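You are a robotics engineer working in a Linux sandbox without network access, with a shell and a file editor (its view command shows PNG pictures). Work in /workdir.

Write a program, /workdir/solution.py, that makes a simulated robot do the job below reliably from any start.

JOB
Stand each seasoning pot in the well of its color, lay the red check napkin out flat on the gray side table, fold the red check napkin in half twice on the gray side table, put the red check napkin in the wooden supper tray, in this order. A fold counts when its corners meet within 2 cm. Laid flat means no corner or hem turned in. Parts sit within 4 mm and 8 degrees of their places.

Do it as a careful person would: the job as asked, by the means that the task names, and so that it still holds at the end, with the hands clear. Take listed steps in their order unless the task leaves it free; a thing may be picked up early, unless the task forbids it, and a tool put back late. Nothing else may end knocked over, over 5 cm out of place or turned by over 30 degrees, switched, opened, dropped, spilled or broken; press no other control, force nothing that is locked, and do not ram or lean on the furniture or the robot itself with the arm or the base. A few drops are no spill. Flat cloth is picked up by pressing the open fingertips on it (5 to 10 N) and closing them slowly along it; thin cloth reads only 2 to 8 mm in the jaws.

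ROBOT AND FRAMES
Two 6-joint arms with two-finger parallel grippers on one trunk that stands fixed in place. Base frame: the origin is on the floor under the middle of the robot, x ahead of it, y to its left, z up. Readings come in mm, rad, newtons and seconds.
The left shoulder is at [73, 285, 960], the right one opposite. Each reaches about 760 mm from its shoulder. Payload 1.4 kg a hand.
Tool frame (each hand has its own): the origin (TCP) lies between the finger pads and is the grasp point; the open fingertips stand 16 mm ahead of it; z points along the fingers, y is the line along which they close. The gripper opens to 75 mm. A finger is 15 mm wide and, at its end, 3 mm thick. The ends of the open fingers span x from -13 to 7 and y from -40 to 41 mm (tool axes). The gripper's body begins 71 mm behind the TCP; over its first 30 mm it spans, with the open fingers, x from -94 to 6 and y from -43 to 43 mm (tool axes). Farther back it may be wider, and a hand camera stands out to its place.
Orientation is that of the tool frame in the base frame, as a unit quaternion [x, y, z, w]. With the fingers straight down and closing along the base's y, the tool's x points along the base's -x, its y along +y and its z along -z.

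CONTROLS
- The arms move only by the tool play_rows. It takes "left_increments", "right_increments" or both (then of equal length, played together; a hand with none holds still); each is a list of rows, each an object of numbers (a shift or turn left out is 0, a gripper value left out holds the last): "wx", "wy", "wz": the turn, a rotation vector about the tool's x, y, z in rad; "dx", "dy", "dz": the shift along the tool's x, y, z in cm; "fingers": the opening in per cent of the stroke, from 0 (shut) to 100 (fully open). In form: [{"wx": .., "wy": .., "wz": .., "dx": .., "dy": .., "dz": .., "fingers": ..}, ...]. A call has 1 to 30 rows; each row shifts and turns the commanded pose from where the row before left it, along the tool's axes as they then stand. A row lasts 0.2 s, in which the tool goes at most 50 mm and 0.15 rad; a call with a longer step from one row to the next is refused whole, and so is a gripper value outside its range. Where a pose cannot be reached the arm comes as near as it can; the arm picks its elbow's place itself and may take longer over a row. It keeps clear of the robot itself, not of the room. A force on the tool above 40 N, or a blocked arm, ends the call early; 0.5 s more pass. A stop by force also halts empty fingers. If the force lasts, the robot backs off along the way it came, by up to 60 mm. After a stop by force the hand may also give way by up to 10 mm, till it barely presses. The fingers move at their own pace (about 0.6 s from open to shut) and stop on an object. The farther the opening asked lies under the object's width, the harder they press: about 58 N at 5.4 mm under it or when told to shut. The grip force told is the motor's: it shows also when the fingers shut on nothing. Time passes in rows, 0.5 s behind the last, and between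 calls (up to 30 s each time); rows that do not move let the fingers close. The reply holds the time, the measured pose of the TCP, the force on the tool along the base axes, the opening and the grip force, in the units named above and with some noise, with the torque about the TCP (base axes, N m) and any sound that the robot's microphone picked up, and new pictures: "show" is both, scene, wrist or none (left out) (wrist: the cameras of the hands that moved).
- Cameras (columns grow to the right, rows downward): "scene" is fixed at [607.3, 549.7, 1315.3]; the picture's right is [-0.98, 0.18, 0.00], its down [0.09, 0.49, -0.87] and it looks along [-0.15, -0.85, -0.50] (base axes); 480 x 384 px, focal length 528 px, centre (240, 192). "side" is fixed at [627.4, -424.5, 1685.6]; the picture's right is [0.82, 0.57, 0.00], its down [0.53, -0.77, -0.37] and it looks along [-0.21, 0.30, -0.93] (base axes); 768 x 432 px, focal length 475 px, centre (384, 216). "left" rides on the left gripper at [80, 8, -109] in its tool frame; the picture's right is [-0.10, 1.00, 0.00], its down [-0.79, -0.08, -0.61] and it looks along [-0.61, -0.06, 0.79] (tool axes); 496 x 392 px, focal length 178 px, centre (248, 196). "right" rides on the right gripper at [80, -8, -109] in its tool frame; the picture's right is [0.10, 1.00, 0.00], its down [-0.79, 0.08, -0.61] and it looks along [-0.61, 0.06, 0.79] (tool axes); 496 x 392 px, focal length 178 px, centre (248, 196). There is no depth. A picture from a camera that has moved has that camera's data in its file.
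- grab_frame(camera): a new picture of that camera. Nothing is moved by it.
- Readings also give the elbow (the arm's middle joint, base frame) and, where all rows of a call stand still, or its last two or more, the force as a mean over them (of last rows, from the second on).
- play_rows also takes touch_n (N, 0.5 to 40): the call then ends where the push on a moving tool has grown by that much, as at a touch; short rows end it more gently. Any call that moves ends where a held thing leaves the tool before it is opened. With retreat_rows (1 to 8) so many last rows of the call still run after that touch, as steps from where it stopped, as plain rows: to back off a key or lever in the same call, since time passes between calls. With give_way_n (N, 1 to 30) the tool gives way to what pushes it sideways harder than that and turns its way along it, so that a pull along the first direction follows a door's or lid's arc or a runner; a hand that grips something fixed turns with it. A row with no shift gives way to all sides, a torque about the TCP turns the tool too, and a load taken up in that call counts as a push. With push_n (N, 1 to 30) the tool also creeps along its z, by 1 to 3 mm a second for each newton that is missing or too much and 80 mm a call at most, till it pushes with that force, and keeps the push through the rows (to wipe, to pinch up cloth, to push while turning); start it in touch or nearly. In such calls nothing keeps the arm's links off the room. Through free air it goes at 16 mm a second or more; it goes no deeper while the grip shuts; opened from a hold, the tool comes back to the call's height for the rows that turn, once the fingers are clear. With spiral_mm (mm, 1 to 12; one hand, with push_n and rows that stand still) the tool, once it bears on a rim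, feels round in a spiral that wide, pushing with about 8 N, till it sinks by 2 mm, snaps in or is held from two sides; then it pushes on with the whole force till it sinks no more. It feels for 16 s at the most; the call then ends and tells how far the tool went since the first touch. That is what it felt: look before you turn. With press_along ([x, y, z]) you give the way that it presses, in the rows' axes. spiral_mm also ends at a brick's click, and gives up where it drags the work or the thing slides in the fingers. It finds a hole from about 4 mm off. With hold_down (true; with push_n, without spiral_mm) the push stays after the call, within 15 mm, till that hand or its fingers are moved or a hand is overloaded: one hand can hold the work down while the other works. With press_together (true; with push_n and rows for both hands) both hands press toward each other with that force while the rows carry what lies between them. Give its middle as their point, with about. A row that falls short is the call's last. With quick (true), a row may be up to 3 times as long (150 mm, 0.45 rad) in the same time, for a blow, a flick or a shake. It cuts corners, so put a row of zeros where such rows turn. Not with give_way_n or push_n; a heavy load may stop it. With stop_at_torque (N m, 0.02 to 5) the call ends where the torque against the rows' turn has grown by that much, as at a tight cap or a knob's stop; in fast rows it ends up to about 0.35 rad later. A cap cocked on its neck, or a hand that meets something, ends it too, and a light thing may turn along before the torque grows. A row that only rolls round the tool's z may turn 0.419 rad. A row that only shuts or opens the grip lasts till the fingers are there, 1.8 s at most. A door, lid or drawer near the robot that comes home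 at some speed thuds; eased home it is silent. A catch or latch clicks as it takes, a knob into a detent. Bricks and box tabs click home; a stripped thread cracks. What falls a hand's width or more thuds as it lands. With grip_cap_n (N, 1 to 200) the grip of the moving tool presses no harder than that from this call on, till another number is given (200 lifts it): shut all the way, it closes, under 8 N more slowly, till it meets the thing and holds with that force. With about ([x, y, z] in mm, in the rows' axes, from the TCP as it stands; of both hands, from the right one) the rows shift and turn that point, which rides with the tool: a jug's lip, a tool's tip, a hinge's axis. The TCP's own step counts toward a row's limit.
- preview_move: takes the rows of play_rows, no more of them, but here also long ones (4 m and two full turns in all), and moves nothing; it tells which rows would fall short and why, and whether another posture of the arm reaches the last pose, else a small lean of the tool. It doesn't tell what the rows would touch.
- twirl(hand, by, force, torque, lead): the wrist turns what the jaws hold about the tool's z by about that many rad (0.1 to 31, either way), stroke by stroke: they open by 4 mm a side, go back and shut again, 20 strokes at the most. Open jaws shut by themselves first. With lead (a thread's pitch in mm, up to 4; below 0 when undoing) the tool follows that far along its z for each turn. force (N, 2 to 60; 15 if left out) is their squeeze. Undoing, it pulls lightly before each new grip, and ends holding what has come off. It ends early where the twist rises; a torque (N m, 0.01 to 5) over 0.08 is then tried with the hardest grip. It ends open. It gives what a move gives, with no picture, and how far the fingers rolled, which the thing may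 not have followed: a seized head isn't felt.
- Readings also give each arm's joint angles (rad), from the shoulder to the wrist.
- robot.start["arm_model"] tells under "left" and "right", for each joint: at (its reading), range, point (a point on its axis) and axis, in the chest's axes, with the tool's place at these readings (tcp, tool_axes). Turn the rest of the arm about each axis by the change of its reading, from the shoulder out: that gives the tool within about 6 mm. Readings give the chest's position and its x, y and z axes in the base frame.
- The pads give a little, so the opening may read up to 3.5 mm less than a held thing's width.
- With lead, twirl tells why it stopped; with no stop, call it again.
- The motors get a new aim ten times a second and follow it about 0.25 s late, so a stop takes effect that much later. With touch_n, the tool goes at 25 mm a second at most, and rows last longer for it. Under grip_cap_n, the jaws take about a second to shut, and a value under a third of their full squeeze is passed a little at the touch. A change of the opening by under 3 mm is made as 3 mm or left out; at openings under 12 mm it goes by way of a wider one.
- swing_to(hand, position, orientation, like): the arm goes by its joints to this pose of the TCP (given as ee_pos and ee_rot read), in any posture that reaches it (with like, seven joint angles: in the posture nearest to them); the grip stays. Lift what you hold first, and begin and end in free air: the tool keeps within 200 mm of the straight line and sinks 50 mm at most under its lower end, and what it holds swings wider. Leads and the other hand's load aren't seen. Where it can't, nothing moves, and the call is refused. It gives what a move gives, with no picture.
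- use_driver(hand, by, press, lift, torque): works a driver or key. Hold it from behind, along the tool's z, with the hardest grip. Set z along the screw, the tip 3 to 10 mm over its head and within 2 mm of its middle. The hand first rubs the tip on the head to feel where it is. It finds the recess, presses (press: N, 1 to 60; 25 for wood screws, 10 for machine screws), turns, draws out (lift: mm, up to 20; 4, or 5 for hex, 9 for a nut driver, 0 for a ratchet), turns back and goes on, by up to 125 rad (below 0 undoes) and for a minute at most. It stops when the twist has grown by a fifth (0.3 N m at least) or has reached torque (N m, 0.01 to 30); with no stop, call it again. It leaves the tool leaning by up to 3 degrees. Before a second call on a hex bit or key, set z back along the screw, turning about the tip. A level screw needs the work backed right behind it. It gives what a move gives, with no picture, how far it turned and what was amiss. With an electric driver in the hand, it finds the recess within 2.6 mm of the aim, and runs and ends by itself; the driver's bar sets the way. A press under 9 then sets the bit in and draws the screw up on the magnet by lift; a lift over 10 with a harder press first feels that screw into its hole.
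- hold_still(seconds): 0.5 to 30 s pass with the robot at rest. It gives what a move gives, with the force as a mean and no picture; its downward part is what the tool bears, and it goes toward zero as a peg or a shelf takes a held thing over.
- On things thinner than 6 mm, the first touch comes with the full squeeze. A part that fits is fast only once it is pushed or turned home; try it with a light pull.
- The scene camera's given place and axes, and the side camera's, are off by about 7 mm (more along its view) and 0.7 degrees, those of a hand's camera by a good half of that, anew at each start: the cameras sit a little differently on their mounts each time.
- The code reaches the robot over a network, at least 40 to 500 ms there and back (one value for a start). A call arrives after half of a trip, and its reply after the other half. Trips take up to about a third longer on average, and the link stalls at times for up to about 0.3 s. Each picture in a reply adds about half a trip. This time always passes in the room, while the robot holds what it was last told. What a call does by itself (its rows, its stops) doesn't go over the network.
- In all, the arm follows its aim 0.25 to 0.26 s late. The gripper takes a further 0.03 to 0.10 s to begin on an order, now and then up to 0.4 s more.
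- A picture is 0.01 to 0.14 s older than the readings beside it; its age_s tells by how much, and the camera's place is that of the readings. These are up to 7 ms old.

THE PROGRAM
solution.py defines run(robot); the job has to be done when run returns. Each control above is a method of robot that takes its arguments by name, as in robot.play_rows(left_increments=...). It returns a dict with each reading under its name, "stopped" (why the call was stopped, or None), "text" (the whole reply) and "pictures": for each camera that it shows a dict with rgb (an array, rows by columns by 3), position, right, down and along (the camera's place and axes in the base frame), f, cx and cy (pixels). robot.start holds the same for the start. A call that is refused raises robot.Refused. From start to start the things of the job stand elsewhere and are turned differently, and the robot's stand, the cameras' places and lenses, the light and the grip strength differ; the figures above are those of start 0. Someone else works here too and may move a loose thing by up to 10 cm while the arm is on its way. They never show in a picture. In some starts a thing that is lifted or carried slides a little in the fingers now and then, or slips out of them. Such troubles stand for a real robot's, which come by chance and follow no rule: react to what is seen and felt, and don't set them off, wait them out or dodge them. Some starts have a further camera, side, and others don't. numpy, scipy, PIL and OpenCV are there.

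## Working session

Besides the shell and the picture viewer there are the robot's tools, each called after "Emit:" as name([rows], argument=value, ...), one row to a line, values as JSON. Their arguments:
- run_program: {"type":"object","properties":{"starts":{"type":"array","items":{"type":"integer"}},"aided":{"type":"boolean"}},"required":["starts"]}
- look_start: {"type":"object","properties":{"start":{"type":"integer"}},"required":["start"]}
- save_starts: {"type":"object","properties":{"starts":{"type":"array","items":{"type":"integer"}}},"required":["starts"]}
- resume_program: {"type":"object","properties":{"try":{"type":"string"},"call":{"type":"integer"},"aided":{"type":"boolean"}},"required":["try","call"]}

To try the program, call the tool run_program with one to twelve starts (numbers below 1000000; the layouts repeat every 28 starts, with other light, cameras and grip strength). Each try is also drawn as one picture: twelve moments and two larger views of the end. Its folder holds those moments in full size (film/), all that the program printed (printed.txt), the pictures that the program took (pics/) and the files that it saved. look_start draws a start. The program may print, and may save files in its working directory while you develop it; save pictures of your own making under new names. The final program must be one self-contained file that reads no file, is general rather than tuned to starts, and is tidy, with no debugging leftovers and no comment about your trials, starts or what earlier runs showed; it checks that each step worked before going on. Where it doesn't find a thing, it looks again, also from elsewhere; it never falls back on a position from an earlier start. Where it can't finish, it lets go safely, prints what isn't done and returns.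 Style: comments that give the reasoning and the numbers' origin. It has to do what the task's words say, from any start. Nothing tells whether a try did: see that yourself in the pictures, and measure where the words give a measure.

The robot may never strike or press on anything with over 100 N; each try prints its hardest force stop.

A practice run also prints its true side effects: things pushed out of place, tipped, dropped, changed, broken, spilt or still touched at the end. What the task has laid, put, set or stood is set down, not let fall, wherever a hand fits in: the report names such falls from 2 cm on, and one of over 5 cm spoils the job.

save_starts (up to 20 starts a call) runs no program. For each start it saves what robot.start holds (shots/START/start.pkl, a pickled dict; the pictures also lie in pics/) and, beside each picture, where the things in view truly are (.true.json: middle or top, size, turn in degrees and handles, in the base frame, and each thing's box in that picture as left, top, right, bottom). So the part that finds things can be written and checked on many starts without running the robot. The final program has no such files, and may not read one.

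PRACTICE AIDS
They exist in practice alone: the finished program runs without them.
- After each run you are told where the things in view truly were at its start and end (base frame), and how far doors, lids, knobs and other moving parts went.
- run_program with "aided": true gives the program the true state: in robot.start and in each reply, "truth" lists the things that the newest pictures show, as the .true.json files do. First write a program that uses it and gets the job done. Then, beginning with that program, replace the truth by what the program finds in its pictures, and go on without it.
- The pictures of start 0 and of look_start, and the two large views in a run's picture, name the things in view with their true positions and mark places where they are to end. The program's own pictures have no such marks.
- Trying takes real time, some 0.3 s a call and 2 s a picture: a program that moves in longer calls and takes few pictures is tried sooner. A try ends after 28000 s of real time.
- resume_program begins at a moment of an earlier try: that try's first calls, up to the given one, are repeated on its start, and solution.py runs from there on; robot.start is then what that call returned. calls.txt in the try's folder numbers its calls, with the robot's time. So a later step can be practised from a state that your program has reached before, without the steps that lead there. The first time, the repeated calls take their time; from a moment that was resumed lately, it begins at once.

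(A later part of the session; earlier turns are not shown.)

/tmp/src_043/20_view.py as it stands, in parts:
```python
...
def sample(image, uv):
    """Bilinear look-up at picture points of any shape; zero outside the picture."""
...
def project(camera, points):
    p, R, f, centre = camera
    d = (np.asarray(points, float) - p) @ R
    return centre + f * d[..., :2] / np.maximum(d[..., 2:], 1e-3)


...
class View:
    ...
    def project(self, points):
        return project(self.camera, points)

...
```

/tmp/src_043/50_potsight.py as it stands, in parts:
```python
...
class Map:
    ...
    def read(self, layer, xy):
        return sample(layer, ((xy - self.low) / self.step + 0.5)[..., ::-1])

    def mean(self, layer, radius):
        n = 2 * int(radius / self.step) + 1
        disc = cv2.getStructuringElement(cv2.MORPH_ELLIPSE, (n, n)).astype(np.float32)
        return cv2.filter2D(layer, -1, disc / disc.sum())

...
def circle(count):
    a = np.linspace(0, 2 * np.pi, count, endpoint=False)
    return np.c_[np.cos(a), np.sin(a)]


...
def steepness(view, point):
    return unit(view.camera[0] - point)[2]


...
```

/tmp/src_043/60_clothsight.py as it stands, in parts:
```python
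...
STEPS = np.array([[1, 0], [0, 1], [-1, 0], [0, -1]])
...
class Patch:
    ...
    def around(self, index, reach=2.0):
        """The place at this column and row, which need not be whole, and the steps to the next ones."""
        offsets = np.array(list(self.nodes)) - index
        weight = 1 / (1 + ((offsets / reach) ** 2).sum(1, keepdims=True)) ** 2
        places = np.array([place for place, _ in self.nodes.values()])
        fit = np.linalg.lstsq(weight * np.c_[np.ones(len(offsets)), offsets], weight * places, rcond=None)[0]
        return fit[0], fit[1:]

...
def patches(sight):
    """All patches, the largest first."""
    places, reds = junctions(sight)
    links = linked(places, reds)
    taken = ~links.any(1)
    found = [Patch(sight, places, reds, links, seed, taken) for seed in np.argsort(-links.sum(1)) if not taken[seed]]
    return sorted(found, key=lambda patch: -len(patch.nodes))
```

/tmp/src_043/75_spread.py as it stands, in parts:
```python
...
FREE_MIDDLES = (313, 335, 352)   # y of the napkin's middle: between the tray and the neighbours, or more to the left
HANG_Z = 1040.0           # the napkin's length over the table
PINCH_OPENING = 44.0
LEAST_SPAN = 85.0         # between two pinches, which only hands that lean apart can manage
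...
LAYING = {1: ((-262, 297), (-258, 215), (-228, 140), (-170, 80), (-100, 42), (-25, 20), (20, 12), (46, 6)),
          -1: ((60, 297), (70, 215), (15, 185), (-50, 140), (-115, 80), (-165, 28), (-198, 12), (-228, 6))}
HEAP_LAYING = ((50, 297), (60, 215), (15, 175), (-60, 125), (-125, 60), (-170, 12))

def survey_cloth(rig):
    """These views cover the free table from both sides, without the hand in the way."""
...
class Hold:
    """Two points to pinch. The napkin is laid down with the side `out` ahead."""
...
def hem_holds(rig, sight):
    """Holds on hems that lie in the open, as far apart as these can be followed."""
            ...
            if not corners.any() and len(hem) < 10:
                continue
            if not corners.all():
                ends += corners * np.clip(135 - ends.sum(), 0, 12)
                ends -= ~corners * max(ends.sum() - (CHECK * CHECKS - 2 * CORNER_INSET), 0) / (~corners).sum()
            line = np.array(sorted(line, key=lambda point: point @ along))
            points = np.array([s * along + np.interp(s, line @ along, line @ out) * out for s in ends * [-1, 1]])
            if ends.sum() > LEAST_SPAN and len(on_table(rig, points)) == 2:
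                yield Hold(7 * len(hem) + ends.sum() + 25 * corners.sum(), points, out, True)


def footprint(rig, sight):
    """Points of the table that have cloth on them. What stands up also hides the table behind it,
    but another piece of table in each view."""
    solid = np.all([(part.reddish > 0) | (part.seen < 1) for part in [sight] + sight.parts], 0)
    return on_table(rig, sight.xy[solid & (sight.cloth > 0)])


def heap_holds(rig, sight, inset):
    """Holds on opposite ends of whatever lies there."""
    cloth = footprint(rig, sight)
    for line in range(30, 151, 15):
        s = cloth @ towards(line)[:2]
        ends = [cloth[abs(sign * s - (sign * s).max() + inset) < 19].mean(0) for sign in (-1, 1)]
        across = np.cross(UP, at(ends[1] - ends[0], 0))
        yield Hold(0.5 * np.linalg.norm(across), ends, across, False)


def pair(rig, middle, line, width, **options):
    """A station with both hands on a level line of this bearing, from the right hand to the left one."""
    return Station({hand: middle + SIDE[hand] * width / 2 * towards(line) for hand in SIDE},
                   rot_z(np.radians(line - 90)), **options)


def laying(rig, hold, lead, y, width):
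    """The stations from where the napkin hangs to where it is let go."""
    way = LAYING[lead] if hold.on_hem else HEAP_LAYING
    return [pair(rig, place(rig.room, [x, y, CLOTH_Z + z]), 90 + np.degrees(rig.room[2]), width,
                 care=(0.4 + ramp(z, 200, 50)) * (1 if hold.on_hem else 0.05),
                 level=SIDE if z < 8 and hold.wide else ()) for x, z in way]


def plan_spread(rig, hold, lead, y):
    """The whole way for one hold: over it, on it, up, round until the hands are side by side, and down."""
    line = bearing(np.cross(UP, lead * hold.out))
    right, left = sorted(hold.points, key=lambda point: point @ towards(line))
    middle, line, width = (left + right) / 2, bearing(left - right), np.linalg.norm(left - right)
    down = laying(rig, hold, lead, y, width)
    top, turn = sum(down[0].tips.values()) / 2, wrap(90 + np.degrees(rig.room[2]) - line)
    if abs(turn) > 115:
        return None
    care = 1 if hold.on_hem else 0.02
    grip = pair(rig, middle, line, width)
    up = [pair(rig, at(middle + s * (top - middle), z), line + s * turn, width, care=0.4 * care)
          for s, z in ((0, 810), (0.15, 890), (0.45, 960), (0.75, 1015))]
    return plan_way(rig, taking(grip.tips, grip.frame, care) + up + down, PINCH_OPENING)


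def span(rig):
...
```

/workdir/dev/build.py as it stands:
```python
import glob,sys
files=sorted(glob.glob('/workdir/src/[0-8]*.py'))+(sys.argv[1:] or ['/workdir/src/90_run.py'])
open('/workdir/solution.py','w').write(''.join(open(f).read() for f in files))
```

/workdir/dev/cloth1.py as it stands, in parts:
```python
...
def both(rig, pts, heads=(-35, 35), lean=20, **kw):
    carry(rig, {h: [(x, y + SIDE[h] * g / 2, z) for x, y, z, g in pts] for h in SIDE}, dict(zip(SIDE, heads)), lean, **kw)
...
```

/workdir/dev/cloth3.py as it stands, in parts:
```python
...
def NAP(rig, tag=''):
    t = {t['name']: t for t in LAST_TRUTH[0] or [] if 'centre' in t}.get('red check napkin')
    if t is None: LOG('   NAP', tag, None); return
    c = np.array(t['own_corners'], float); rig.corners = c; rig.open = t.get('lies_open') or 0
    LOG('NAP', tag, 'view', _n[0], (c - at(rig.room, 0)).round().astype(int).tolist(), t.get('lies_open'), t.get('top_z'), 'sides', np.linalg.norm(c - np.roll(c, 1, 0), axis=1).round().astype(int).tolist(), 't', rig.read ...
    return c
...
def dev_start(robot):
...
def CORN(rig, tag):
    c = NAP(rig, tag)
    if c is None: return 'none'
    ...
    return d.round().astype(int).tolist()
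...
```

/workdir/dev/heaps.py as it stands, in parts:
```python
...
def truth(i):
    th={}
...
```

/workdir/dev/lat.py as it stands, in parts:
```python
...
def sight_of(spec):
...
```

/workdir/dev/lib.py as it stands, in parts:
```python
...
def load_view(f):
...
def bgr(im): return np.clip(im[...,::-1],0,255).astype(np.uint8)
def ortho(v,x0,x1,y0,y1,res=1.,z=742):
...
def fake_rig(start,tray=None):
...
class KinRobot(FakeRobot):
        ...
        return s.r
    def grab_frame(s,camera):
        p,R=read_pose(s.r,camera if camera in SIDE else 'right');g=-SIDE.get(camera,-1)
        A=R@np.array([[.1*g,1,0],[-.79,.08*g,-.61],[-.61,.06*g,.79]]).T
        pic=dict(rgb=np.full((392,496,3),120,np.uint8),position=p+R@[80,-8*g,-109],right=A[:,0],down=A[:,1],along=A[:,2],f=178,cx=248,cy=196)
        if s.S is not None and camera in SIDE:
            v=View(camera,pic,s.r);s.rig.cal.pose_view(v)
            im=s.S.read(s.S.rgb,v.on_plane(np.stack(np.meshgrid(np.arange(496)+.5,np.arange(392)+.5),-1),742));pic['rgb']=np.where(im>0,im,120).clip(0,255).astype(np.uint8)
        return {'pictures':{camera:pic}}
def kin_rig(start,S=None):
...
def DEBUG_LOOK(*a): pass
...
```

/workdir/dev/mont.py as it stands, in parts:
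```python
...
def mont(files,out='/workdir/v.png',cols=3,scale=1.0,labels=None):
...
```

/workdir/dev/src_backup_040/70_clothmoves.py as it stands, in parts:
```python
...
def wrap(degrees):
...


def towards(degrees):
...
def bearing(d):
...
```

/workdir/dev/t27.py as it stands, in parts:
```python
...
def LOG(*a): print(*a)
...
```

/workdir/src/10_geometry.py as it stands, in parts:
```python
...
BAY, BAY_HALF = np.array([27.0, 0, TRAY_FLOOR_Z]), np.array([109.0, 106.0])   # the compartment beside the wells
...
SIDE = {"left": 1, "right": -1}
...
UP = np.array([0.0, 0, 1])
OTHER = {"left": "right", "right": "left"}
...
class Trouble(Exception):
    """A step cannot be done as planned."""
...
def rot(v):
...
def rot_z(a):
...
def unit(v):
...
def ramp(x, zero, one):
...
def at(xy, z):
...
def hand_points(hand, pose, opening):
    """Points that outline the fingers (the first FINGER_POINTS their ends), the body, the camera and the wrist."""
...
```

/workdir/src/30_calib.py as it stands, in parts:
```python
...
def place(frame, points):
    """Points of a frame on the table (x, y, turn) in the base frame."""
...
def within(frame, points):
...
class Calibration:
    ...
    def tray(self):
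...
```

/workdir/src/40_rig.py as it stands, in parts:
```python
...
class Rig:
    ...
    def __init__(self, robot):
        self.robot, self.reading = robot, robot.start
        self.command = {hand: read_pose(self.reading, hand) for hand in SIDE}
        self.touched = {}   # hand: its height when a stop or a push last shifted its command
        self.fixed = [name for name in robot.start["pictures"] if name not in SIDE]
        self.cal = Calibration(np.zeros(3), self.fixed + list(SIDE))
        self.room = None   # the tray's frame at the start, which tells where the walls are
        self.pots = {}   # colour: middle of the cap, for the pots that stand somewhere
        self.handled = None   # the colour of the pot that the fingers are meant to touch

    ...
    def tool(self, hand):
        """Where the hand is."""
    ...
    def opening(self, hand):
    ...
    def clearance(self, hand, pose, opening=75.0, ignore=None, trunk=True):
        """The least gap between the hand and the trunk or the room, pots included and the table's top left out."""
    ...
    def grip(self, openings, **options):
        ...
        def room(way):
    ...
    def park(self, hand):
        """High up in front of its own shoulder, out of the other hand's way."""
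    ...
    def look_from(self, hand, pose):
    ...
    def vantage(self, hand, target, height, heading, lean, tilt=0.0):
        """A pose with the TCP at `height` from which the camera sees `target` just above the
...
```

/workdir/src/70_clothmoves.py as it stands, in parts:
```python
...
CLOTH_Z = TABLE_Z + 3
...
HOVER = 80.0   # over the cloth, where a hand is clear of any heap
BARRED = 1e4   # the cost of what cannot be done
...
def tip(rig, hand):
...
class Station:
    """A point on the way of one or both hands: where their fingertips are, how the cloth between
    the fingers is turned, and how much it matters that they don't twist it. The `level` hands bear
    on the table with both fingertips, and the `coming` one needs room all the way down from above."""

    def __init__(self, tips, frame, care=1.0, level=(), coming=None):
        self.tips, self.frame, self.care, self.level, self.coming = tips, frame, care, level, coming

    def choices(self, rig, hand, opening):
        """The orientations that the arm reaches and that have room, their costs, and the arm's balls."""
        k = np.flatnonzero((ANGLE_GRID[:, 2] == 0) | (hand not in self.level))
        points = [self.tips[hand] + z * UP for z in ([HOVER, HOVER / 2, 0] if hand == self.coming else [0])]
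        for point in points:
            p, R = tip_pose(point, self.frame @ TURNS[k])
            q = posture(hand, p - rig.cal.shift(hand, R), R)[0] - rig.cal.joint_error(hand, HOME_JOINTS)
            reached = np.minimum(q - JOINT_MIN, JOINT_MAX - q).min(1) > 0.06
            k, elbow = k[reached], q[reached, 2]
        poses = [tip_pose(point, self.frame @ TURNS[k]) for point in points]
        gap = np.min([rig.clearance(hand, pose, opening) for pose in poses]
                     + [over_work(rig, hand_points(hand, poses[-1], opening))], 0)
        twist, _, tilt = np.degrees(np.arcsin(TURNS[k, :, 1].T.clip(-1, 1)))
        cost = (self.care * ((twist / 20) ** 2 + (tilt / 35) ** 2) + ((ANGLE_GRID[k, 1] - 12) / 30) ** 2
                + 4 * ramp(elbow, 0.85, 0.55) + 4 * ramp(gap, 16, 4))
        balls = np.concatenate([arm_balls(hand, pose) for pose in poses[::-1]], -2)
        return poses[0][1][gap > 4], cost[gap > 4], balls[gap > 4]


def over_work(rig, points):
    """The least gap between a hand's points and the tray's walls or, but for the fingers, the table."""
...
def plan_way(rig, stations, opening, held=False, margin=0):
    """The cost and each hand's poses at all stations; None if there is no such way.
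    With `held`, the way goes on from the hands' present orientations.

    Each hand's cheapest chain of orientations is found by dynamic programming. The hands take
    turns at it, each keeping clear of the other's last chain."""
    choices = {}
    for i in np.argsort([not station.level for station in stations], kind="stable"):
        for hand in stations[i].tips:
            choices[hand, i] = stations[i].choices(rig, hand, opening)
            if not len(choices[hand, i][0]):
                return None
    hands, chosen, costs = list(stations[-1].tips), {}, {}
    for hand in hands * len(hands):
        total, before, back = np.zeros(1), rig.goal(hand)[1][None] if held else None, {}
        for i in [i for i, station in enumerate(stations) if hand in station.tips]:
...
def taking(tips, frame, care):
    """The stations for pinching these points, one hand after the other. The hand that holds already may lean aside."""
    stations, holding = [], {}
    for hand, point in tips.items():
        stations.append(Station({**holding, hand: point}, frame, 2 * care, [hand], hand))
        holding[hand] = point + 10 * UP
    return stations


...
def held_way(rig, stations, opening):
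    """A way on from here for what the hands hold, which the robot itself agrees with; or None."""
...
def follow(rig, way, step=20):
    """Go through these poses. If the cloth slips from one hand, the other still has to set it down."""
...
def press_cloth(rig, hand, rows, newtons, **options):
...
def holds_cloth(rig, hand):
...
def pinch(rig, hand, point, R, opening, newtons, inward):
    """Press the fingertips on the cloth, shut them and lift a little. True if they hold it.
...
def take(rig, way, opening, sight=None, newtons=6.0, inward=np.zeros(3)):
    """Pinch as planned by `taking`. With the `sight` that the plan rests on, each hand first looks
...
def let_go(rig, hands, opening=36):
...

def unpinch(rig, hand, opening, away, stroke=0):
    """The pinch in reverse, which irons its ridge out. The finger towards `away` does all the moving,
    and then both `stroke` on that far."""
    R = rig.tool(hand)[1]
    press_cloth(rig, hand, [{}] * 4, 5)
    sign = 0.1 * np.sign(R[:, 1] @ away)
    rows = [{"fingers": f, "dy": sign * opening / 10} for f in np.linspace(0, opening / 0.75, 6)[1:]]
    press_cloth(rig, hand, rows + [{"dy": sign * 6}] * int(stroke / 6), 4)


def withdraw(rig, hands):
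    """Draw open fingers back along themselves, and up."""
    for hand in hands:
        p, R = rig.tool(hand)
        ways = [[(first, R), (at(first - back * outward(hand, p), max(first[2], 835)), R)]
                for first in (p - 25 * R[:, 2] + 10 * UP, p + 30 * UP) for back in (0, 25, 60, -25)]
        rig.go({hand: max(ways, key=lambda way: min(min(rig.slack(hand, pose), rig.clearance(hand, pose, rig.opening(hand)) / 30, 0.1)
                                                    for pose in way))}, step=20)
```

```bash
cd /workdir && python3 - <<'E'
def sub(f,a,b):
    s=open(f).read();assert s.count(a)==1,(f,a,s.count(a));open(f,'w').write(s.replace(a,b))
f='src/70_clothmoves.py'
sub(f,'''    the fingers is turned, and how much it matters that they don't twist it. The `level` hands bear
    on the table with both fingertips, and the `coming` one needs room all the way down from above."""

    def __init__(self, tips, frame, care=1.0, level=(), coming=None):
        self.tips, self.frame, self.care, self.level, self.coming = tips, frame, care, level, coming
''','''    the fingers is turned, and how much it matters that they don't twist it. The hands in `strokes` bear
    on the table with both fingertips, and need room along a straight stroke from there."""

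    def __init__(self, tips, frame, care=1.0, strokes=()):
        self.tips, self.frame, self.care, self.strokes = tips, frame, care, dict(strokes)
''')
sub(f,"(hand not in self.level))","(hand not in self.strokes))")
sub(f,"points = [self.tips[hand] + z * UP for z in ([HOVER, HOVER / 2, 0] if hand == self.coming else [0])]",
 "points = [self.tips[hand] + s * self.strokes[hand] for s in (1, 0.5) if hand in self.strokes] + [self.tips[hand]]")
sub(f,'''        gap = np.min([rig.clearance(hand, pose, opening) for pose in poses]
                     + [over_work(rig, hand_points(hand, poses[-1], opening))], 0)
''','''        gap = np.min([np.minimum(rig.clearance(hand, pose, opening), over_work(rig, hand_points(hand, pose, opening)))
                      for pose in poses], 0)
''')
sub(f,"not station.level for","not station.strokes for")
sub(f,"2 * care, [hand], hand))","2 * care, {hand: HOVER * UP}))")
s=open(f).read()
a=s.index('def unpinch');b=s.index('def withdraw')
s=s[:a]+'''def unpinch(rig, hand, opening, stroke):
    """The pinch in reverse, which irons its ridge out. The finger on the side of `stroke` does all
    the moving, and then both smooth the cloth along that stroke."""
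    R = rig.tool(hand)[1]
    press_cloth(rig, hand, [{}] * 4, 5)
    rows = [{"fingers": f, "dy": np.sign(R[:, 1] @ stroke) * opening / 100} for f in np.linspace(0, opening / 0.75, 6)[1:]]
    press_cloth(rig, hand, rows + 7 * [dict(zip(("dx", "dy", "dz"), stroke @ R / 70))], 4)


'''+s[b:]
open(f,'w').write(s)

f='src/75_spread.py'
s=open(f).read()
a=s.index('def heap_holds')
s=s[:a]+'''def heap_holds(rig, sight, inset):
    """Holds on any two ends of whatever lies there."""
    cloth = footprint(rig, sight)
    ends = [cloth[abs(s - s.max() + inset) < 19].mean(0) for s in circle(16) @ cloth.T]
    for i, j in zip(*np.triu_indices(16, 4)):
        across = np.cross(UP, at(ends[j] - ends[i], 0))
        if j - i <= 12 and np.linalg.norm(across) > LEAST_SPAN and abs(unit(across)[0]) > 0.5:
            yield Hold(0.5 * np.linalg.norm(across), (ends[i], ends[j]), across * np.sign(across[0]), False)


def pair(middle, line, width, **options):
    """A station with both hands on a level line of this bearing, from the right hand to the left one."""
    return Station({hand: middle + SIDE[hand] * width / 2 * towards(line) for hand in SIDE},
                   rot_z(np.radians(line - 90)), **options)


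class Spreading:
    """Lifting the napkin by a hold, stretching it, and laying it down in the direction `lead` at this y."""

    def __init__(self, rig, hold, lead, y):
        self.rig, self.hold, self.lead, self.y = rig, hold, lead, y
        self.care = 1 if hold.on_hem else 0.03
        self.across = 90 + np.degrees(rig.room[2])
        left = np.cross(UP, lead * hold.out) if hold.on_hem else towards(self.across)
        self.tips = dict(zip(SIDE, sorted(hold.points, key=lambda point: -point @ left)))

    def hanging(self, width):
        return pair(place(self.rig.room, [-110, self.y, HANG_Z]), self.across, width, care=0.4 * self.care)

    def lifting(self, tips):
        """The napkin is peeled off the table before it is turned, since dragging it sideways would roll it up."""
        middle, chord = (tips["left"] + tips["right"]) / 2, tips["left"] - tips["right"]
        line, width, top = bearing(chord), np.linalg.norm(chord), self.hanging(0).tips["left"]
        peel = -self.hold.out if self.hold.on_hem else (top - middle) / 100
        points = [at(middle + back * peel, z) for back, z in ((0, 810), (20, 890), (45, 965), (70, HANG_Z))]
        turned = [pair(point, line, width, care=0.4 * self.care) for point in points]
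        turned += [pair(points[-1] + s * (top - points[-1]), line + s * wrap(self.across - line), width, care=0.4 * self.care)
                   for s in (1 / 3, 2 / 3)]
        return turned + [self.hanging(width)]

    def laying(self, width):
        strokes = {hand: SIDE[hand] * (STROKE + PINCH_OPENING / 2) * towards(self.across) for hand in SIDE}
        return [pair(place(self.rig.room, [x, self.y, CLOTH_Z + z]), self.across, width, care=self.care * (0.4 + ramp(z, 200, 50)),
                     strokes=strokes if z < 8 and self.hold.wide else ())
                for x, z in (LAYING[self.lead] if self.hold.on_hem else HEAP_LAYING)]

    def plan(self):
        """Plan the whole way, and return its cost."""
        chord = self.tips["left"] - self.tips["right"]
        plan = abs(wrap(self.across - bearing(chord))) < 105 and plan_way(   # the arms cannot cross
            self.rig, taking(self.tips, rot_z(np.radians(bearing(chord) - 90)), self.care) + self.lifting(self.tips)
            + self.laying(np.linalg.norm(chord)), PINCH_OPENING)
        cost, self.way = plan or (BARRED, None)
        return cost

    def pull_taut(self):
        """Move the hands apart until they lag, which they do by 1 mm for each newton. Returns their span."""
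        rig, width = self.rig, span(self.rig)
        while width < 330 and width - span(rig) < 7 and all(holds_cloth(rig, hand) for hand in SIDE):
            width += 12
            plan = plan_way(rig, [self.hanging(width)], 10, held=True)
            if not plan:
                break
            follow(rig, plan[1], step=12)
        LOG('   taut', round(width), round(span(rig)), rig.opening('left'), rig.opening('right'))
        return span(rig) - 3

    def run(self, sight):
        """False if the napkin could not be taken by this hold."""
        rig, hold = self.rig, self.hold
        tips = take(rig, self.way[:2], PINCH_OPENING, sight if hold.on_hem else None, inward=-8 * hold.on_hem * hold.out)
        if not tips:
            return False
        up = self.lifting(tips)
        way = held_way(rig, up + self.laying(np.linalg.norm(tips["left"] - tips["right"])), PINCH_OPENING)
        if not way:
            let_go(rig, SIDE)
            return False
        follow(rig, way[:len(up)], step=25)
        width = self.pull_taut()
        DEBUG_LOOK(rig, 'taut')
        if not all(holds_cloth(rig, hand) for hand in SIDE):
            raise Trouble("the napkin has slipped")
        downs = (held_way(rig, self.laying(narrower), PINCH_OPENING) for narrower in np.arange(width, 70, -25))
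        follow(rig, next(filter(None, downs), way[len(up):]), step=15)
        DEBUG_LOOK(rig, 'low')
        if hold.wide:
            # One hand smooths its corner while the other one holds the hem.
            unpinch(rig, "right", PINCH_OPENING, -STROKE * towards(self.across))
            press_cloth(rig, "right", [{}] * 3, 10, hold_down=True)
            unpinch(rig, "left", PINCH_OPENING, STROKE * towards(self.across))
            withdraw(rig, SIDE)
        else:
            let_go(rig, SIDE)
        return True


def span(rig):
    return np.linalg.norm(tip(rig, "left") - tip(rig, "right"))


def choose_spreading(rig, sight, whim, failed):
    """The most promising way to spread the napkin that the arms can manage, or None. When the
    promising ones have not helped, chance gets a say of about `whim` in their merits."""
    options = [(hold.merit + LIKING[lead], hold, lead)
               for part in [sight] + sight.parts for hold in hem_holds(rig, part) for lead in (1, -1)]
    options += [(hold.merit, hold, -1) for hold in heap_holds(rig, sight, 31 + 6 * min(len(failed), 3))]
    options = [(merit + whim * rig.dice.normal(), hold, lead) for merit, hold, lead in options
               if all(np.linalg.norm(np.mean(hold.points, 0) - np.mean(other.points, 0)) > 18 for other in failed)]
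    best = -np.inf, None
    for merit, hold, lead in sorted(options, key=lambda option: -option[0])[:30]:
        for y in FREE_MIDDLES if merit - 10 > best[0] else ():
            spreading = Spreading(rig, hold, lead, y)
            cost = spreading.plan()
            LOG('   option', round(merit), hold.on_hem, lead, y, [within(rig.room, p)[:2].round().tolist() for p in hold.points], round(cost))
            if cost < BARRED and merit - 0.6 * cost > best[0]:
                best = merit - 0.6 * cost, spreading
            if cost < 70:
                break
    return best[1]


def cheapest(plans):
    plans = [plan for plan in plans if plan]
    LOG('   plans', [round(plan[0]) for plan in plans])
    return min(plans, key=lambda plan: plan[0])[1] if plans else None


def fetch(rig, sight):
    """Draw the napkin, by its leading part, to where both hands reach it."""
    cloth = footprint(rig, sight)
    shift = place(rig.room, [-110, FREE_MIDDLES[0], 0]) - at(cloth.mean(0), 0)
    point = at(cloth[cloth @ shift[:2] >= np.percentile(cloth @ shift[:2], 40)].mean(0), CLOTH_Z)
    ends = [point + 60 * UP, point + shift + 60 * UP, point + shift + 25 * unit(shift) + 15 * UP]
    way = cheapest(plan_way(rig, taking({hand: point}, np.eye(3), 0.02) + [Station({hand: end}, np.eye(3), 0.02) for end in ends],
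                            PINCH_OPENING) for hand in SIDE)
    if not way or not take(rig, way[:1], PINCH_OPENING):
        return False
    follow(rig, way[1:])
    let_go(rig, way[0])
    return True


def set_down(rig):
    """After any trouble with the napkin: bring it down on the free table with one hand, and park both."""
    holding = [hand for hand in SIDE if holds_cloth(rig, hand)]
    for hand in SIDE:
        if hand not in holding[-1:]:
            let_go(rig, [hand])
            rig.park(hand)
    for hand in holding[-1:]:
        start, end = tip(rig, hand), place(rig.room, [-130, FREE_MIDDLES[0] + 60 * SIDE[hand], CLOTH_Z + 15])
        points = [at(start, max(start[2], 900)), at(end + [120, 0, 0], max(start[2], 900)), end + [70, 0, 90], end]
        way = held_way(rig, [Station({hand: point}, np.eye(3), 0.02) for point in points], PINCH_OPENING)
        if not way:
            raise Trouble("there is no way to set the napkin down")
        follow(rig, way)
        let_go(rig, [hand])
        rig.park(hand)
'''
s=s.replace("HEAP_LAYING = ","LIKING = {1: 60, -1: -80}   # only the way out passes over the table's edge, which irons the napkin\nSTROKE = 40.0             # from the opened pinch to just beyond the corner\nHEAP_LAYING = ")
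s=s.replace("yield Hold(7 * len(hem) + ends.sum() + 25 * corners.sum(), points, out, True)","yield Hold(7 * len(hem) + ends.sum() + 45 * corners.sum(), points, out, True)")
open(f,'w').write(s)
sub('src/40_rig.py',"        self.handled = None ","        self.dice = np.random.default_rng(0)\n        self.handled = None ")
E
cat > src/80_fold.py <<'E'


# --------------------------------------------------------- folding the napkin
# A pinch across the line of a fold raises a ridge on it. Lifted by that, the napkin hangs in two
# equal halves, and it is laid down with the crease ahead, along this way (travel, height).
FOLD_LAYING = ((0, 165), (50, 142), (100, 122), (150, 85), (190, 35), (205, 9))
TRAY_LAYING = ((0, 165), (15, 135), (60, 115), (110, 80), (150, 35), (165, 9))


class Laying:
    """Pinching a ridge of bearing `line` at `tips`, turning it by `turn`, and laying it down at `end`,
    going towards `lead`. The fingers tilt to point back along the cloth, which then need not bend."""

    def __init__(self, rig, tips, line, turn, end, lead, opening, tilt=40, profile=FOLD_LAYING):
        self.rig, self.line, self.turn, self.lead, self.opening, self.tilt = rig, line, turn, lead, opening, tilt
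        self.points = [end + (s - profile[-1][0]) * towards(lead) + z * UP for s, z in profile]
        self.cost, self.way = plan_way(rig, taking(tips, rot_z(np.radians(line)), 10) + self.stations(tips), opening) or (BARRED, None)

    def stations(self, tips):
        middle = sum(tips.values()) / len(tips)

        def station(point, turned, tilted):
            R = rot_z(np.radians(turned * self.turn))
            frame = rot(np.radians(tilted * self.tilt) * np.cross(UP, towards(self.lead))) @ R @ rot_z(np.radians(self.line))
            return Station({hand: point + R @ (p - middle) for hand, p in tips.items()}, frame, 3)

        up = [station(at(middle + s * (self.points[0] - middle), z), s, 0) for s, z in ((0, 830), (0, 912), (1 / 3, 918), (2 / 3, 918))]
        return up + [station(point, 1, min(i / 3, 1)) for i, point in enumerate(self.points)]

    def run(self, sight, newtons):
        rig, hands = self.rig, list(self.way[-1])
        LOG('   lay', round(self.cost), 'turn', round(self.turn), 'lead', round(self.lead), within(rig.room, self.points[-1])[:2])
        tips = take(rig, self.way[:len(hands)], self.opening, sight, newtons)
        way = tips and held_way(rig, self.stations(tips), self.opening)
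        if not way:
            if tips:
                let_go(rig, hands)
            return False
        follow(rig, way[:5], step=15)
        DEBUG_LOOK(rig, 'hang')
        follow(rig, way[5:], step=15)
        LOG('   end', {hand: np.degrees(np.arcsin(rig.tool(hand)[1][2, 1])).round() for hand in hands})
        DEBUG_LOOK(rig, 'low')
        let_go(rig, hands, 16)
        return True


def best(layings):
    layings = sorted(layings, key=lambda laying: laying.cost)
    LOG('   costs', [round(laying.cost) for laying in layings])
    return layings[0] if layings and layings[0].way else None


def sideways(hands, points):
    """These two points for the hands, in the order in which they are to pinch."""
    return {hand: max(points, key=lambda point: SIDE[hand] * point[1]) for hand in hands}


def grid_axes(patch):
    """The middle of a patch, and its steps that lead away from the robot and to the left."""
    lines = patch.lines()
    middle = (lines[:2] - lines[2:]) / 2
    ways = STEPS @ patch.around(middle, 5)[1]
    return middle, STEPS[ways[:, 0].argmax()], STEPS[ways[:, 1].argmax()]


def first_folds(rig, tips, opening):
    line = bearing(tips["left"] - tips["right"])
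    for lead in (-90, 90, -115, 115):
        for x in (-85, -55):
            heading = lead + np.degrees(rig.room[2])
            end = place(rig.room, [x, FREE_MIDDLES[0], CLOTH_Z]) + 66 * towards(heading)
            for side in (-90, 90):
                if abs(wrap(heading + side - line)) < 100:
                    yield Laying(rig, tips, line, wrap(heading + side - line), end, heading, opening)


def first_fold(rig, sight, opening=44):
    patch = sight.patches[0]
    middle, _, left = grid_axes(patch)
    tips = sideways(SIDE, [at(patch.around(middle + sign * 8 * left)[0], CLOTH_Z) for sign in (-1, 1)])
    LOG('FOLD1', patch.lines(), [within(rig.room, p)[:2] for p in tips.values()])
    laying = best(first_folds(rig, tips, opening))
    return bool(laying) and laying.run(sight, 6)
E
cat dev/t31.py dev/t27.py
```

```text
from lat import *
import lib,time
lib.LOG=lambda *a: print(*a) if 'close' in a[0] else 0
S=sight_of('042:25:49');rig=kin_rig(25,S);t=time.time()
print(first_fold(rig,S),second_fold(rig,S),to_tray(rig,S),rig.robot.n,time.time()-t)
S2=survey_cloth(rig);print(len(S2.patches[0].nodes));print(spread(rig,S2,*choose_spread(rig,S2,{1:60,-1:0})),rig.robot.n,time.time()-t)
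S=sight_of('042:26:'+__import__('re').findall(r'NAP op0 view (\d+)',open('../runs/042_start26/log.txt').read())[0])
ims=[]
for P in [S]+S.parts:
    P.truth=S.truth;im=draw(P,1.1,False);m=cv2.resize(P.reddish[::-1,::-1],im.shape[1::-1]);cv2.drawContours(im,cv2.findContours(m,0,1)[0],-1,(255,0,0));ims.append(im)
mont(ims,cols=5)
print([np.round(h.merit) for h in heap_holds(fake_rig(26),S,31)])
from lat import *
import time,lib
def LOG(*a): print(*a)
#lib.LOG=LOG
ims=[]
for a in sys.argv[1:]:
    S=sight_of(a);rig=fake_rig(int(a.split(':')[1]),tray=S.tray);t=time.time()
    b=choose_spread(rig,S,{1:40,-1:0});print(a,round(time.time()-t,1),'s',b and (b[0].on_hem,round(b[0].merit),b[1:3]),[[len(p.nodes) for p in P.patches[:2]] for P in [S]+S.parts])
    im=draw(S,1.4)
    for P in [S]+S.parts:
        for H in hem_holds(rig,P): cv2.line(im,S.px(H.points[0]),S.px(H.points[1]),(0,200,0),1)
    if b: cv2.line(im,S.px(b[0].points[0]),S.px(b[0].points[1]),(0,0,0),2)
    ims.append(im)
mont(ims,cols=4,labels=sys.argv[1:])
```

```bash
cd /workdir/dev; cat lat.py | head -14; cat > t33.py <<'E'
from lib import *
import time
LAY=[(580,-380),(530,-330),(530,-380),(480,-330),(530,-430),(530,-480),(580,-330),(580,-480)]
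for tx,ty in LAY:
    rig=fake_rig(25,[tx+3,ty,0]);t=time.time()
    tips={'left':place(rig.room,[-85,313+118,743]),'right':place(rig.room,[-85,313-118,743])}
    L=list(first_folds(rig,tips,44))
    print(tx,ty,[(round(l.lead),round(l.turn),round(l.cost)) for l in L],round(time.time()-t,1))
    for x in (-85,-55):
      out=[]
      for span in (90,104,118):
        for first in ('left','right'):
          tips={h:place(rig.room,[x,313+SIDE[h]*span/2,744]) for h in (first,OTHER[first])}
          out.append([round(Laying(rig,tips,90,0,place(rig.room,[xe,313,744]),lead,44).cost) for xe,lead in ((-170,180),(0,0))])
      print('     f2',x,out)
E
python3 t33.py
```

```text
# usage: lat.py run:start:view[:n] ...
from lib import *
def sight_of(spec):
    r,s,n,*k=spec.split(':');n=int(n);k=int(k[0]) if k else (4 if int(r)>41 else 3)
    vs=[load_view(g) for i in range(n-k+1,n+1) for g in glob.glob(f'/workdir/runs/{r}_start{s}/views/{i:03d}_*.pkl') if 'right' in g or 'left' in g]
    t=vs[-1].d['tray'];S=Sight(vs,place(t,[-290,100,0]),place(t,[164,520,0]),742);S.truth=vs[-1].truth.get('red check napkin');S.tray=t;return S
def draw(S,sc=2,marks=True):
    im=bgr(S.rgb*215/np.percentile(S.rgb[...,0],98))[::-1,::-1];im=cv2.resize(im,None,fx=sc,fy=sc,interpolation=cv2.INTER_CUBIC)
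    hi=S.xy[-1,-1]
    def px(p): return int(((hi[1]-p[1])/1.5+.5)*sc),int(((hi[0]-p[0])/1.5+.5)*sc)
    S.px=px
    for i,c in enumerate(S.truth['own_corners'] if S.truth else []): cv2.circle(im,px([c[0]+3,c[1]]),3,(0,255,0),1);cv2.putText(im,str(i),px([c[0]+3,c[1]-5]),0,.4,(0,255,0))
    if marks:
      for n,P in enumerate(patches(S)):
580 -380 [(-90, 90, 36), (-90, -90, 99), (-90, 90, 44), (-90, -90, 10000), (90, -90, 68), (90, 90, 46), (90, -90, 10000), (90, 90, 51), (-115, 65, 24), (-115, 65, 33), (115, -65, 67), (115, -65, 10000)] 3.8
     f2 -85 [[45, 74], [43, 71], [48, 74], [40, 68], [42, 66], [36, 63]]
     f2 -55 [[57, 85], [54, 82], [52, 80], [48, 75], [53, 78], [47, 73]]
530 -330 [(-90, 90, 30), (-90, -90, 38), (-90, 90, 35), (-90, -90, 44), (90, -90, 31), (90, 90, 41), (90, -90, 33), (90, 90, 44), (-115, 65, 22), (-115, 65, 23), (115, -65, 30), (115, -65, 29)] 5.2
     f2 -85 [[41, 63], [36, 57], [42, 57], [33, 56], [35, 52], [32, 43]]
     f2 -55 [[50, 73], [48, 68], [43, 57], [42, 64], [33, 46], [43, 53]]
530 -380 [(-90, 90, 30), (-90, -90, 68), (-90, 90, 33), (-90, -90, 80), (90, -90, 56), (90, 90, 38), (90, -90, 66), (90, 90, 42), (-115, 65, 21), (-115, 65, 22), (115, -65, 59), (115, -65, 61)] 5.3
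     f2 -85 [[40, 61], [37, 58], [43, 57], [34, 56], [37, 47], [32, 43]]
     f2 -55 [[49, 70], [48, 68], [45, 56], [42, 63], [34, 43], [42, 52]]
480 -330 [(-90, 90, 51), (-90, -90, 98), (-90, 90, 40), (-90, -90, 65), (90, -90, 93), (90, 90, 51), (90, -90, 64), (90, 90, 38), (-115, 65, 35), (-115, 65, 29), (115, -65, 69), (115, -65, 58)] 5.1
     f2 -85 [[37, 56], [36, 52], [41, 52], [32, 45], [37, 44], [31, 38]]
     f2 -55 [[47, 65], [46, 62], [42, 52], [40, 52], [35, 38], [40, 47]]
530 -430 [(-90, 90, 37), (-90, -90, 10000), (-90, 90, 37), (-90, -90, 10000), (90, -90, 67), (90, 90, 38), (90, -90, 85), (90, 90, 38), (-115, 65, 25), (-115, 65, 23), (115, -65, 72), (115, -65, 79)] 4.2
     f2 -85 [[39, 63], [37, 62], [41, 63], [34, 58], [35, 56], [32, 53]]
     f2 -55 [[50, 73], [49, 73], [45, 66], [42, 65], [34, 54], [43, 63]]
530 -480 [(-90, 90, 45), (-90, -90, 10000), (-90, 90, 45), (-90, -90, 10000), (90, -90, 10000), (90, 90, 39), (90, -90, 10000), (90, 90, 39), (-115, 65, 29), (-115, 65, 26), (115, -65, 10000), (115, -65, 10000)] 3.4
     f2 -85 [[41, 66], [39, 64], [43, 64], [36, 62], [40, 62], [33, 59]]
     f2 -55 [[55, 79], [51, 75], [60, 82], [45, 69], [49, 72], [43, 69]]
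580 -330 [(-90, 90, 44), (-90, -90, 47), (-90, 90, 48), (-90, -90, 66), (90, -90, 37), (90, 90, 50), (90, -90, 45), (90, 90, 65), (-115, 65, 30), (-115, 65, 38), (115, -65, 34), (115, -65, 41)] 5.3
     f2 -85 [[45, 80], [42, 72], [44, 88], [39, 70], [40, 65], [35, 62]]
     f2 -55 [[53, 90], [53, 82], [46, 89], [48, 75], [38, 64], [45, 73]]
580 -480 [(-90, 90, 57), (-90, -90, 10000), (-90, 90, 64), (-90, -90, 10000), (90, -90, 10000), (90, 90, 49), (90, -90, 10000), (90, 90, 52), (-115, 65, 34), (-115, 65, 36), (115, -65, 10000), (115, -65, 10000)] 3.0
     f2 -85 [[50, 84], [46, 80], [50, 81], [44, 76], [46, 77], [40, 71]]
     f2 -55 [[66, 101], [57, 92], [66, 97], [52, 84], [60, 91], [50, 82]]
```

```bash
cd /workdir && python3 - <<'E'
s=open('src/80_fold.py').read()
a=s.index('def sideways')
s=s[:a]+'''def grid_frame(patch, heading):
    """The middle of a patch, its step that leads towards `heading`, and how many of them lead back to its last line."""
    lines = patch.lines()
    middle = (lines[:2] - lines[2:]) / 2
    k = (STEPS @ patch.around(middle, 5)[1] @ towards(heading)[:2]).argmax()
    return middle, STEPS[k], (lines[k] + lines[k - 2]) / 2


def folding(rig, tips, leads, middles, reach, opening):
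    """The best way to fold along the line through `tips`, so that the crease ends `reach` ahead of one of the `middles`."""
    line = bearing(tips["left"] - tips["right"])
    return best(Laying(rig, tips, line, wrap(2 * (lead + 90 - line)) / 2, place(rig.room, at(middle, CLOTH_Z)) + reach * towards(lead), lead, opening)
                for lead in np.add(leads, np.degrees(rig.room[2])) for middle in middles)


def first_fold(rig, sight, opening=44, newtons=6):
    """The crease is laid slantwise, so that both hands reach across it for the second fold."""
    patch = sight.patches[0]
    middle, left, _ = grid_frame(patch, 90)
    tips = {hand: at(patch.around(middle + SIDE[hand] * 8 * left)[0], CLOTH_Z) for hand in SIDE}
    LOG('FOLD1', patch.lines(), [within(rig.room, p)[:2] for p in tips.values()])
    laying = folding(rig, tips, [-115], [(x, FREE_MIDDLES[0]) for x in (-75, -55)], 66, opening)
    return bool(laying) and laying.run(sight, newtons)


def second_fold(rig, sight, opening=44, newtons=7):
    """The hand at the crease pinches first: there it is sure to raise both layers."""
    patch = sight.patches[0]
    middle, ahead, back = grid_frame(patch, -115)
    tips = {hand: at(patch.around(middle + (rows - back) * ahead)[0], CLOTH_Z + 1) for hand, rows in (("right", 7.9), ("left", 0.1))}
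    LOG('FOLD2', patch.lines(), [within(rig.room, p)[:2] for p in tips.values()])
    laying = folding(rig, tips, [155, 180], [(x, FREE_MIDDLES[0] - 30) for x in (-120, -95)], 66, opening)
    return laying and laying.run(sight, newtons) and laying.lead


def to_tray(rig, sight, spine, inside=12, opening=44, newtons=8):
    patch = sight.patches[0]
    middle, ahead, _ = grid_frame(patch, spine)
    point, steps = patch.around(middle, 3)
    out = unit(at(ahead @ steps, 0))
    edge = at(point, CLOTH_Z + 1) + out * (sight.read(sight.cloth, at(point, 0) + np.arange(120)[:, None] * out) > 0.5).sum()
    LOG('TRAY', patch.lines(), within(rig.room, edge)[:2])
    lead = 90 + np.degrees(rig.cal.tray[2])
    laying = best(Laying(rig, {"right": edge - inside * out}, bearing(out) + 90, wrap(lead - bearing(out)),
                         place(rig.cal.tray, BAY + [0, 66, 4]), lead, opening, tilt, TRAY_LAYING) for tilt in (35,))
    return bool(laying) and laying.run(sight, newtons)
'''
open('src/80_fold.py','w').write(s)
s=open('dev/lib.py').read()
s=s.replace("    def grab_frame(s,camera):","    def preview_move(s,**k):\n        assert all(len(r)<=30 for r in k.values());json.dumps(k);return {'text':'every row is in reach'}\n    def grab_frame(s,camera):")
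open('dev/lib.py','w').write(s)
E
cat > dev/t31.py <<'E'
from lat import *
import lib,time
lib.LOG=lambda *a: print(*a) if 'costs' in a[0] or 'lay' in a[0] else 0
S=sight_of('042:25:49');rig=kin_rig(25,S);t=time.time()
print(first_fold(rig,S),second_fold(rig,S),to_tray(rig,S,180),rig.robot.n,time.time()-t)
S2=survey_cloth(rig);print(len(S2.patches[0].nodes));sp=choose_spreading(rig,S2,0,[]);print(sp.hold.wide,sp.lead,sp.run(S2),rig.robot.n,time.time()-t)
rig.grip({'left':0,'right':0});set_down(rig);print(fetch(rig,S2))
E
cd dev; python3 t31.py
```

```text
   costs [44, 46]
   lay 44 turn 68 lead -115 [-102.89  253.18]
   costs [85, 91, 105, 122]
   lay 85 turn 4 lead 180 [-186.  283.]
   costs [14]
   lay 14 turn -88 lead 90 [27. 66.]
True 180.12005202283126 True 54 6.076280117034912
359
False 1 True 99 12.14578652381897
True
```

```bash
cd /workdir && cat > dev/e21.py <<'E'
CAL_RUN = '042'
def run(robot):
    rig = dev_start(robot)
    sight = survey_cloth(rig); NAP(rig, 'flat')
    print('f1', first_fold(rig, sight)); sight = survey_cloth(rig); print(CORN(rig, 'fold1'))
    spine = second_fold(rig, sight); print('f2', spine); sight = survey_cloth(rig); print(CORN(rig, 'fold2'))
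    print('tray', to_tray(rig, sight, spine))
    rig.look_from('right', rig.vantage('right', place(rig.room, BAY), 930, 0, 0)); print(CORN(rig, 'tray'))
E
python3 dev/build.py dev/devtools.py dev/cloth3.py dev/e21.py
cat > dev/seq.py <<'E'
# seq.py rundir ... : one picture for each NAP line
from lib import *
import re
rows=[]
pat=sys.argv[2] if len(sys.argv)>2 else '.'
for r in sys.argv[1].split(','):
  for d in sorted(glob.glob(f'/workdir/runs/{r}*')):
    row=[]
    for l in open(d+'/log.txt'):
        m=re.match(r'NAP (\S+) view (\d+)',l)
        if not m or not re.search(pat,m.group(1)): continue
        n=int(m.group(2));f=glob.glob(f'{d}/views/{n:03d}_*.pkl')[0];v=load_view(f);N=v.truth['red check napkin'];c=np.array(N['centre'],float)
        if 'scene' in f: im=bgr(v.image*1.2);c=v.project(c).astype(int).clip(0,[479,383]);im=np.pad(im,((100,100),(100,100),(0,0)))[c[1]+10:c[1]+170,c[0]+20:c[0]+180];im=cv2.resize(im,(250,250))
        else:
            vs=[v]+[load_view(g) for k in (1,2) for g in glob.glob(f'{d}/views/{n-k:03d}_right.pkl') if 'tray' not in m.group(1)]
            v=max(vs,key=lambda v:sample(v.free,v.project(c+np.mgrid[-100:101:25,-100:101:25,0:1].reshape(3,-1).T)).mean()*3+steepness(v,c))
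            h=125 if N['lies_open']<.36 else 185
            im=cv2.resize(ortho(v,c[0]-h,c[0]+h,c[1]-h,c[1]+h,h/125),(250,250))
        row.append((im,(d.split('start')[1]+' ' if not row else '')+m.group(1)))
    rows.append(row)
cols=min(max(map(len,rows)),7)
flat=[x for r in rows for x in r+[(np.zeros((250,250,3),np.uint8),'')]*(-len(r)%cols if cols>3 else 0)]
mont([x[0] for x in flat],cols=cols if cols>3 else 6,labels=[x[1] for x in flat])
E
```

```text
(no output)
```

Emit:
resume_program(try="042_start14", call=200, aided=true)

```text
start 14: the program crashed; ended at 403 s after 61 calls; force stops 0; side effects: none; picture: runs/046_start14/film.png
truly, at the start (base frame, mm): white seasoning pot middle [334.0, -475.0, 768.0], turned -69.0 degrees; black seasoning pot middle [338.0, -347.0, 768.0], turned -173.0 degrees; red seasoning pot middle [334.0, -549.0, 768.0], turned 158.0 degrees; green seasoning pot middle [379.0, -143.0, 768.0], turned 14.0 degrees; red check napkin middle [581.0, -80.0, 759.0], its own corners [[501.0, -68.0, 741.0], [528.0, -169.0, 741.0], [662.0, -115.0, 741.0], [571.0, 34.0, 765.0]], 28% lying open; gray side table top [485.0, 15.0, 740.0], turned -90.0 degrees; wooden supper tray top [557.0, -430.0, 745.0], turned -90.0 degrees; piston ring middle [420.0, 120.0, 744.0], turned -90.0 degrees; roll of ground lamb middle [510.0, 117.0, 777.0], turned -90.0 degrees; hand wheel middle [347.0, 235.0, 747.0], turned -90.0 degrees; piston middle [425.0, 205.0, 757.0], turned -90.0 degrees; wooden supper tray middle [530.0, -430.0, 752.0], turned -90.0 degrees; small ceramic coaster middle [510.0, 117.0, 743.0], turned 0.0 degrees; stuffer barrel middle [510.0, 199.0, 782.0], turned -90.0 degrees; stuffing nozzle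 middle [350.0, 332.0, 750.0], turned 0.0 degrees; stuffer base middle [473.0, 335.0, 820.0], turned -90.0 degrees
truly, at the end (base frame, mm): white seasoning pot middle [419.0, -350.0, 774.0], turned -9.0 degrees; black seasoning pot middle [420.0, -403.0, 774.0], turned -173.0 degrees; red seasoning pot middle [418.0, -458.0, 774.0], turned -127.0 degrees; green seasoning pot middle [420.0, -511.0, 774.0], turned 14.0 degrees; red check napkin middle [471.0, -125.0, 743.0], its own corners [[626.0, -99.0, 741.0], [623.0, -138.0, 741.0], [383.0, -2.0, 741.0], [371.0, -10.0, 741.0]], 51% lying open; gray side table top [485.0, 15.0, 740.0], turned -90.0 degrees; wooden supper tray top [557.0, -430.0, 745.0], turned -90.0 degrees; wooden supper tray middle [530.0, -430.0, 752.0], turned -90.0 degrees; piston ring middle [420.0, 120.0, 744.0], turned -90.0 degrees; roll of ground lamb middle [510.0, 117.0, 777.0], turned -90.0 degrees; small ceramic coaster middle [510.0, 117.0, 743.0], turned 0.0 degrees; piston middle [425.0, 205.0, 757.0], turned -90.0 degrees; hand wheel middle [347.0, 235.0, 747.0], turned -90.0 degrees; stuffer barrel middle [510.0, 199.0, 782.0], turned -90.0 degrees
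f1 True
Traceback (most recent call last):
  File "solution.py", line 1914, in run
    print('f1', first_fold(rig, sight)); sight = survey_cloth(rig); print(CORN(rig, 'fold1'))
                                                 ~~~~~~~~~~~~^^^^^
  File "solution.py", line 1510, in survey_cloth
    rig.park("right")
    ~~~~~~~~^^^^^^^^^
  File "solution.py", line 707, in park
    self.travel(hand, (np.array([215.0, 320 * SIDE[hand], 1000]), aim(0, 5)))
    ~~~~~~~~~~~^^^^^^^^^^^^^^^^^^^^^^^^^^^^^^^^^^^^^^^^^^^^^^^^^^^^^^^^^^^^^^
  File "solution.py", line 689, in travel
    raise Trouble(f"the {hand} hand has no way to {pose[0].round()}")
<run_path>.Trouble: the right hand has no way to [ 215. -320. 1000.]
```

```bash
cd /workdir; cut -c1-200 runs/046*/log.txt; cd dev; python3 seq.py 046
```

```text
CLOTH
NAP flat view 4 [[-234, 177, 741], [48, 201, 741], [61, 465, 747], [-229, 468, 744]] 0.97 760.0 sides [291, 283, 264, 290] t 330.3 real 12 call 0
FOLD1 [11  7  7 11] [array([-85. , 439.4]), array([-84. , 207.2])]
   costs [24, 25]
   lay 24 turn 65 lead -115 [-82.9 253.2]
   close right [-0.5 -2.5] 0.03
   close left [-3.5 -0.5] 0.03
   pressed left [-88.5 438.9] (-90, 12) [-1.4  0.9 -4.8]
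   pinched [-0.8  0.5 -1.5] w 1.8 t 355.6
   pressed right [-84.5 204.7] (-90, 4) [ 0.2  0.3 -3.5]
   pinched [ 0.5  1.  -0.1] w 0.0 t 373.3
   pressed right [-84.5 204.7] (-90, 4) [ 1.2  0.9 -3.6]
   pinched [ 1.5  1.6 -1.7] w 1.8 t 381.7
NAP hang view 7 [[120, 380, 755], [122, 376, 795], [-120, 504, 778], [-119, 500, 782]] 0.12 927.0 sides [269, 40, 274, 6] t 390.0 real 91 call 0
   end {'left': np.float64(27.0), 'right': np.float64(26.0)}
NAP low view 8 [[94, 335, 741], [91, 296, 742], [-149, 432, 741], [-161, 423, 741]] 0.47 772.0 sides [270, 39, 276, 15] t 395.2 real 103 call 0
   PREVIEW right hand would fall short: row 4, 5 (row 4: the arm would meet the other arm; short by 11.0 mm and 0.017 rad; no clear posture reaches the last pose from here; it does with the tool turne
   PREVIEW right hand would fall short: row 1, 2 (row 1: the arm would meet the other arm; short by 1.0 mm and 0.157 rad; no clear posture reaches the last pose from here; it does with the tool turned
   PREVIEW right hand would fall short: row 1 (row 1: the arm would meet the other arm; short by 111.0 mm and 0.209 rad; no clear posture reaches the last pose from here; it does with the tool turned 
   PREVIEW right hand would fall short: row 1, 2 (row 1: the arm would meet the other arm; short by 248.0 mm and 0.017 rad; no clear posture reaches the last pose from here; it does with the tool turn
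   PREVIEW right hand would fall short: row 2 (row 2: the arm would meet the other arm; short by 246.0 mm and 0.611 rad; no clear posture reaches the last pose from here; it does with the tool turned 
   PREVIEW right hand would fall short: row 1, 2, 3 (row 1: the arm would meet the other arm; short by 104.0 mm and 0.0 rad; no clear posture reaches the last pose from here; it does with the tool tur
   PREVIEW right hand would fall short: row 1, 2 (row 1: the arm would meet the other arm; short by 349.0 mm and 0.489 rad; no clear posture reaches the last pose from here; it does with the tool turn
   PREVIEW right hand would fall short: row 2, 3 (row 2: the arm would meet the other arm; short by 345.0 mm and 0.628 rad; no clear posture reaches the last pose from here; it does with the tool turn
```

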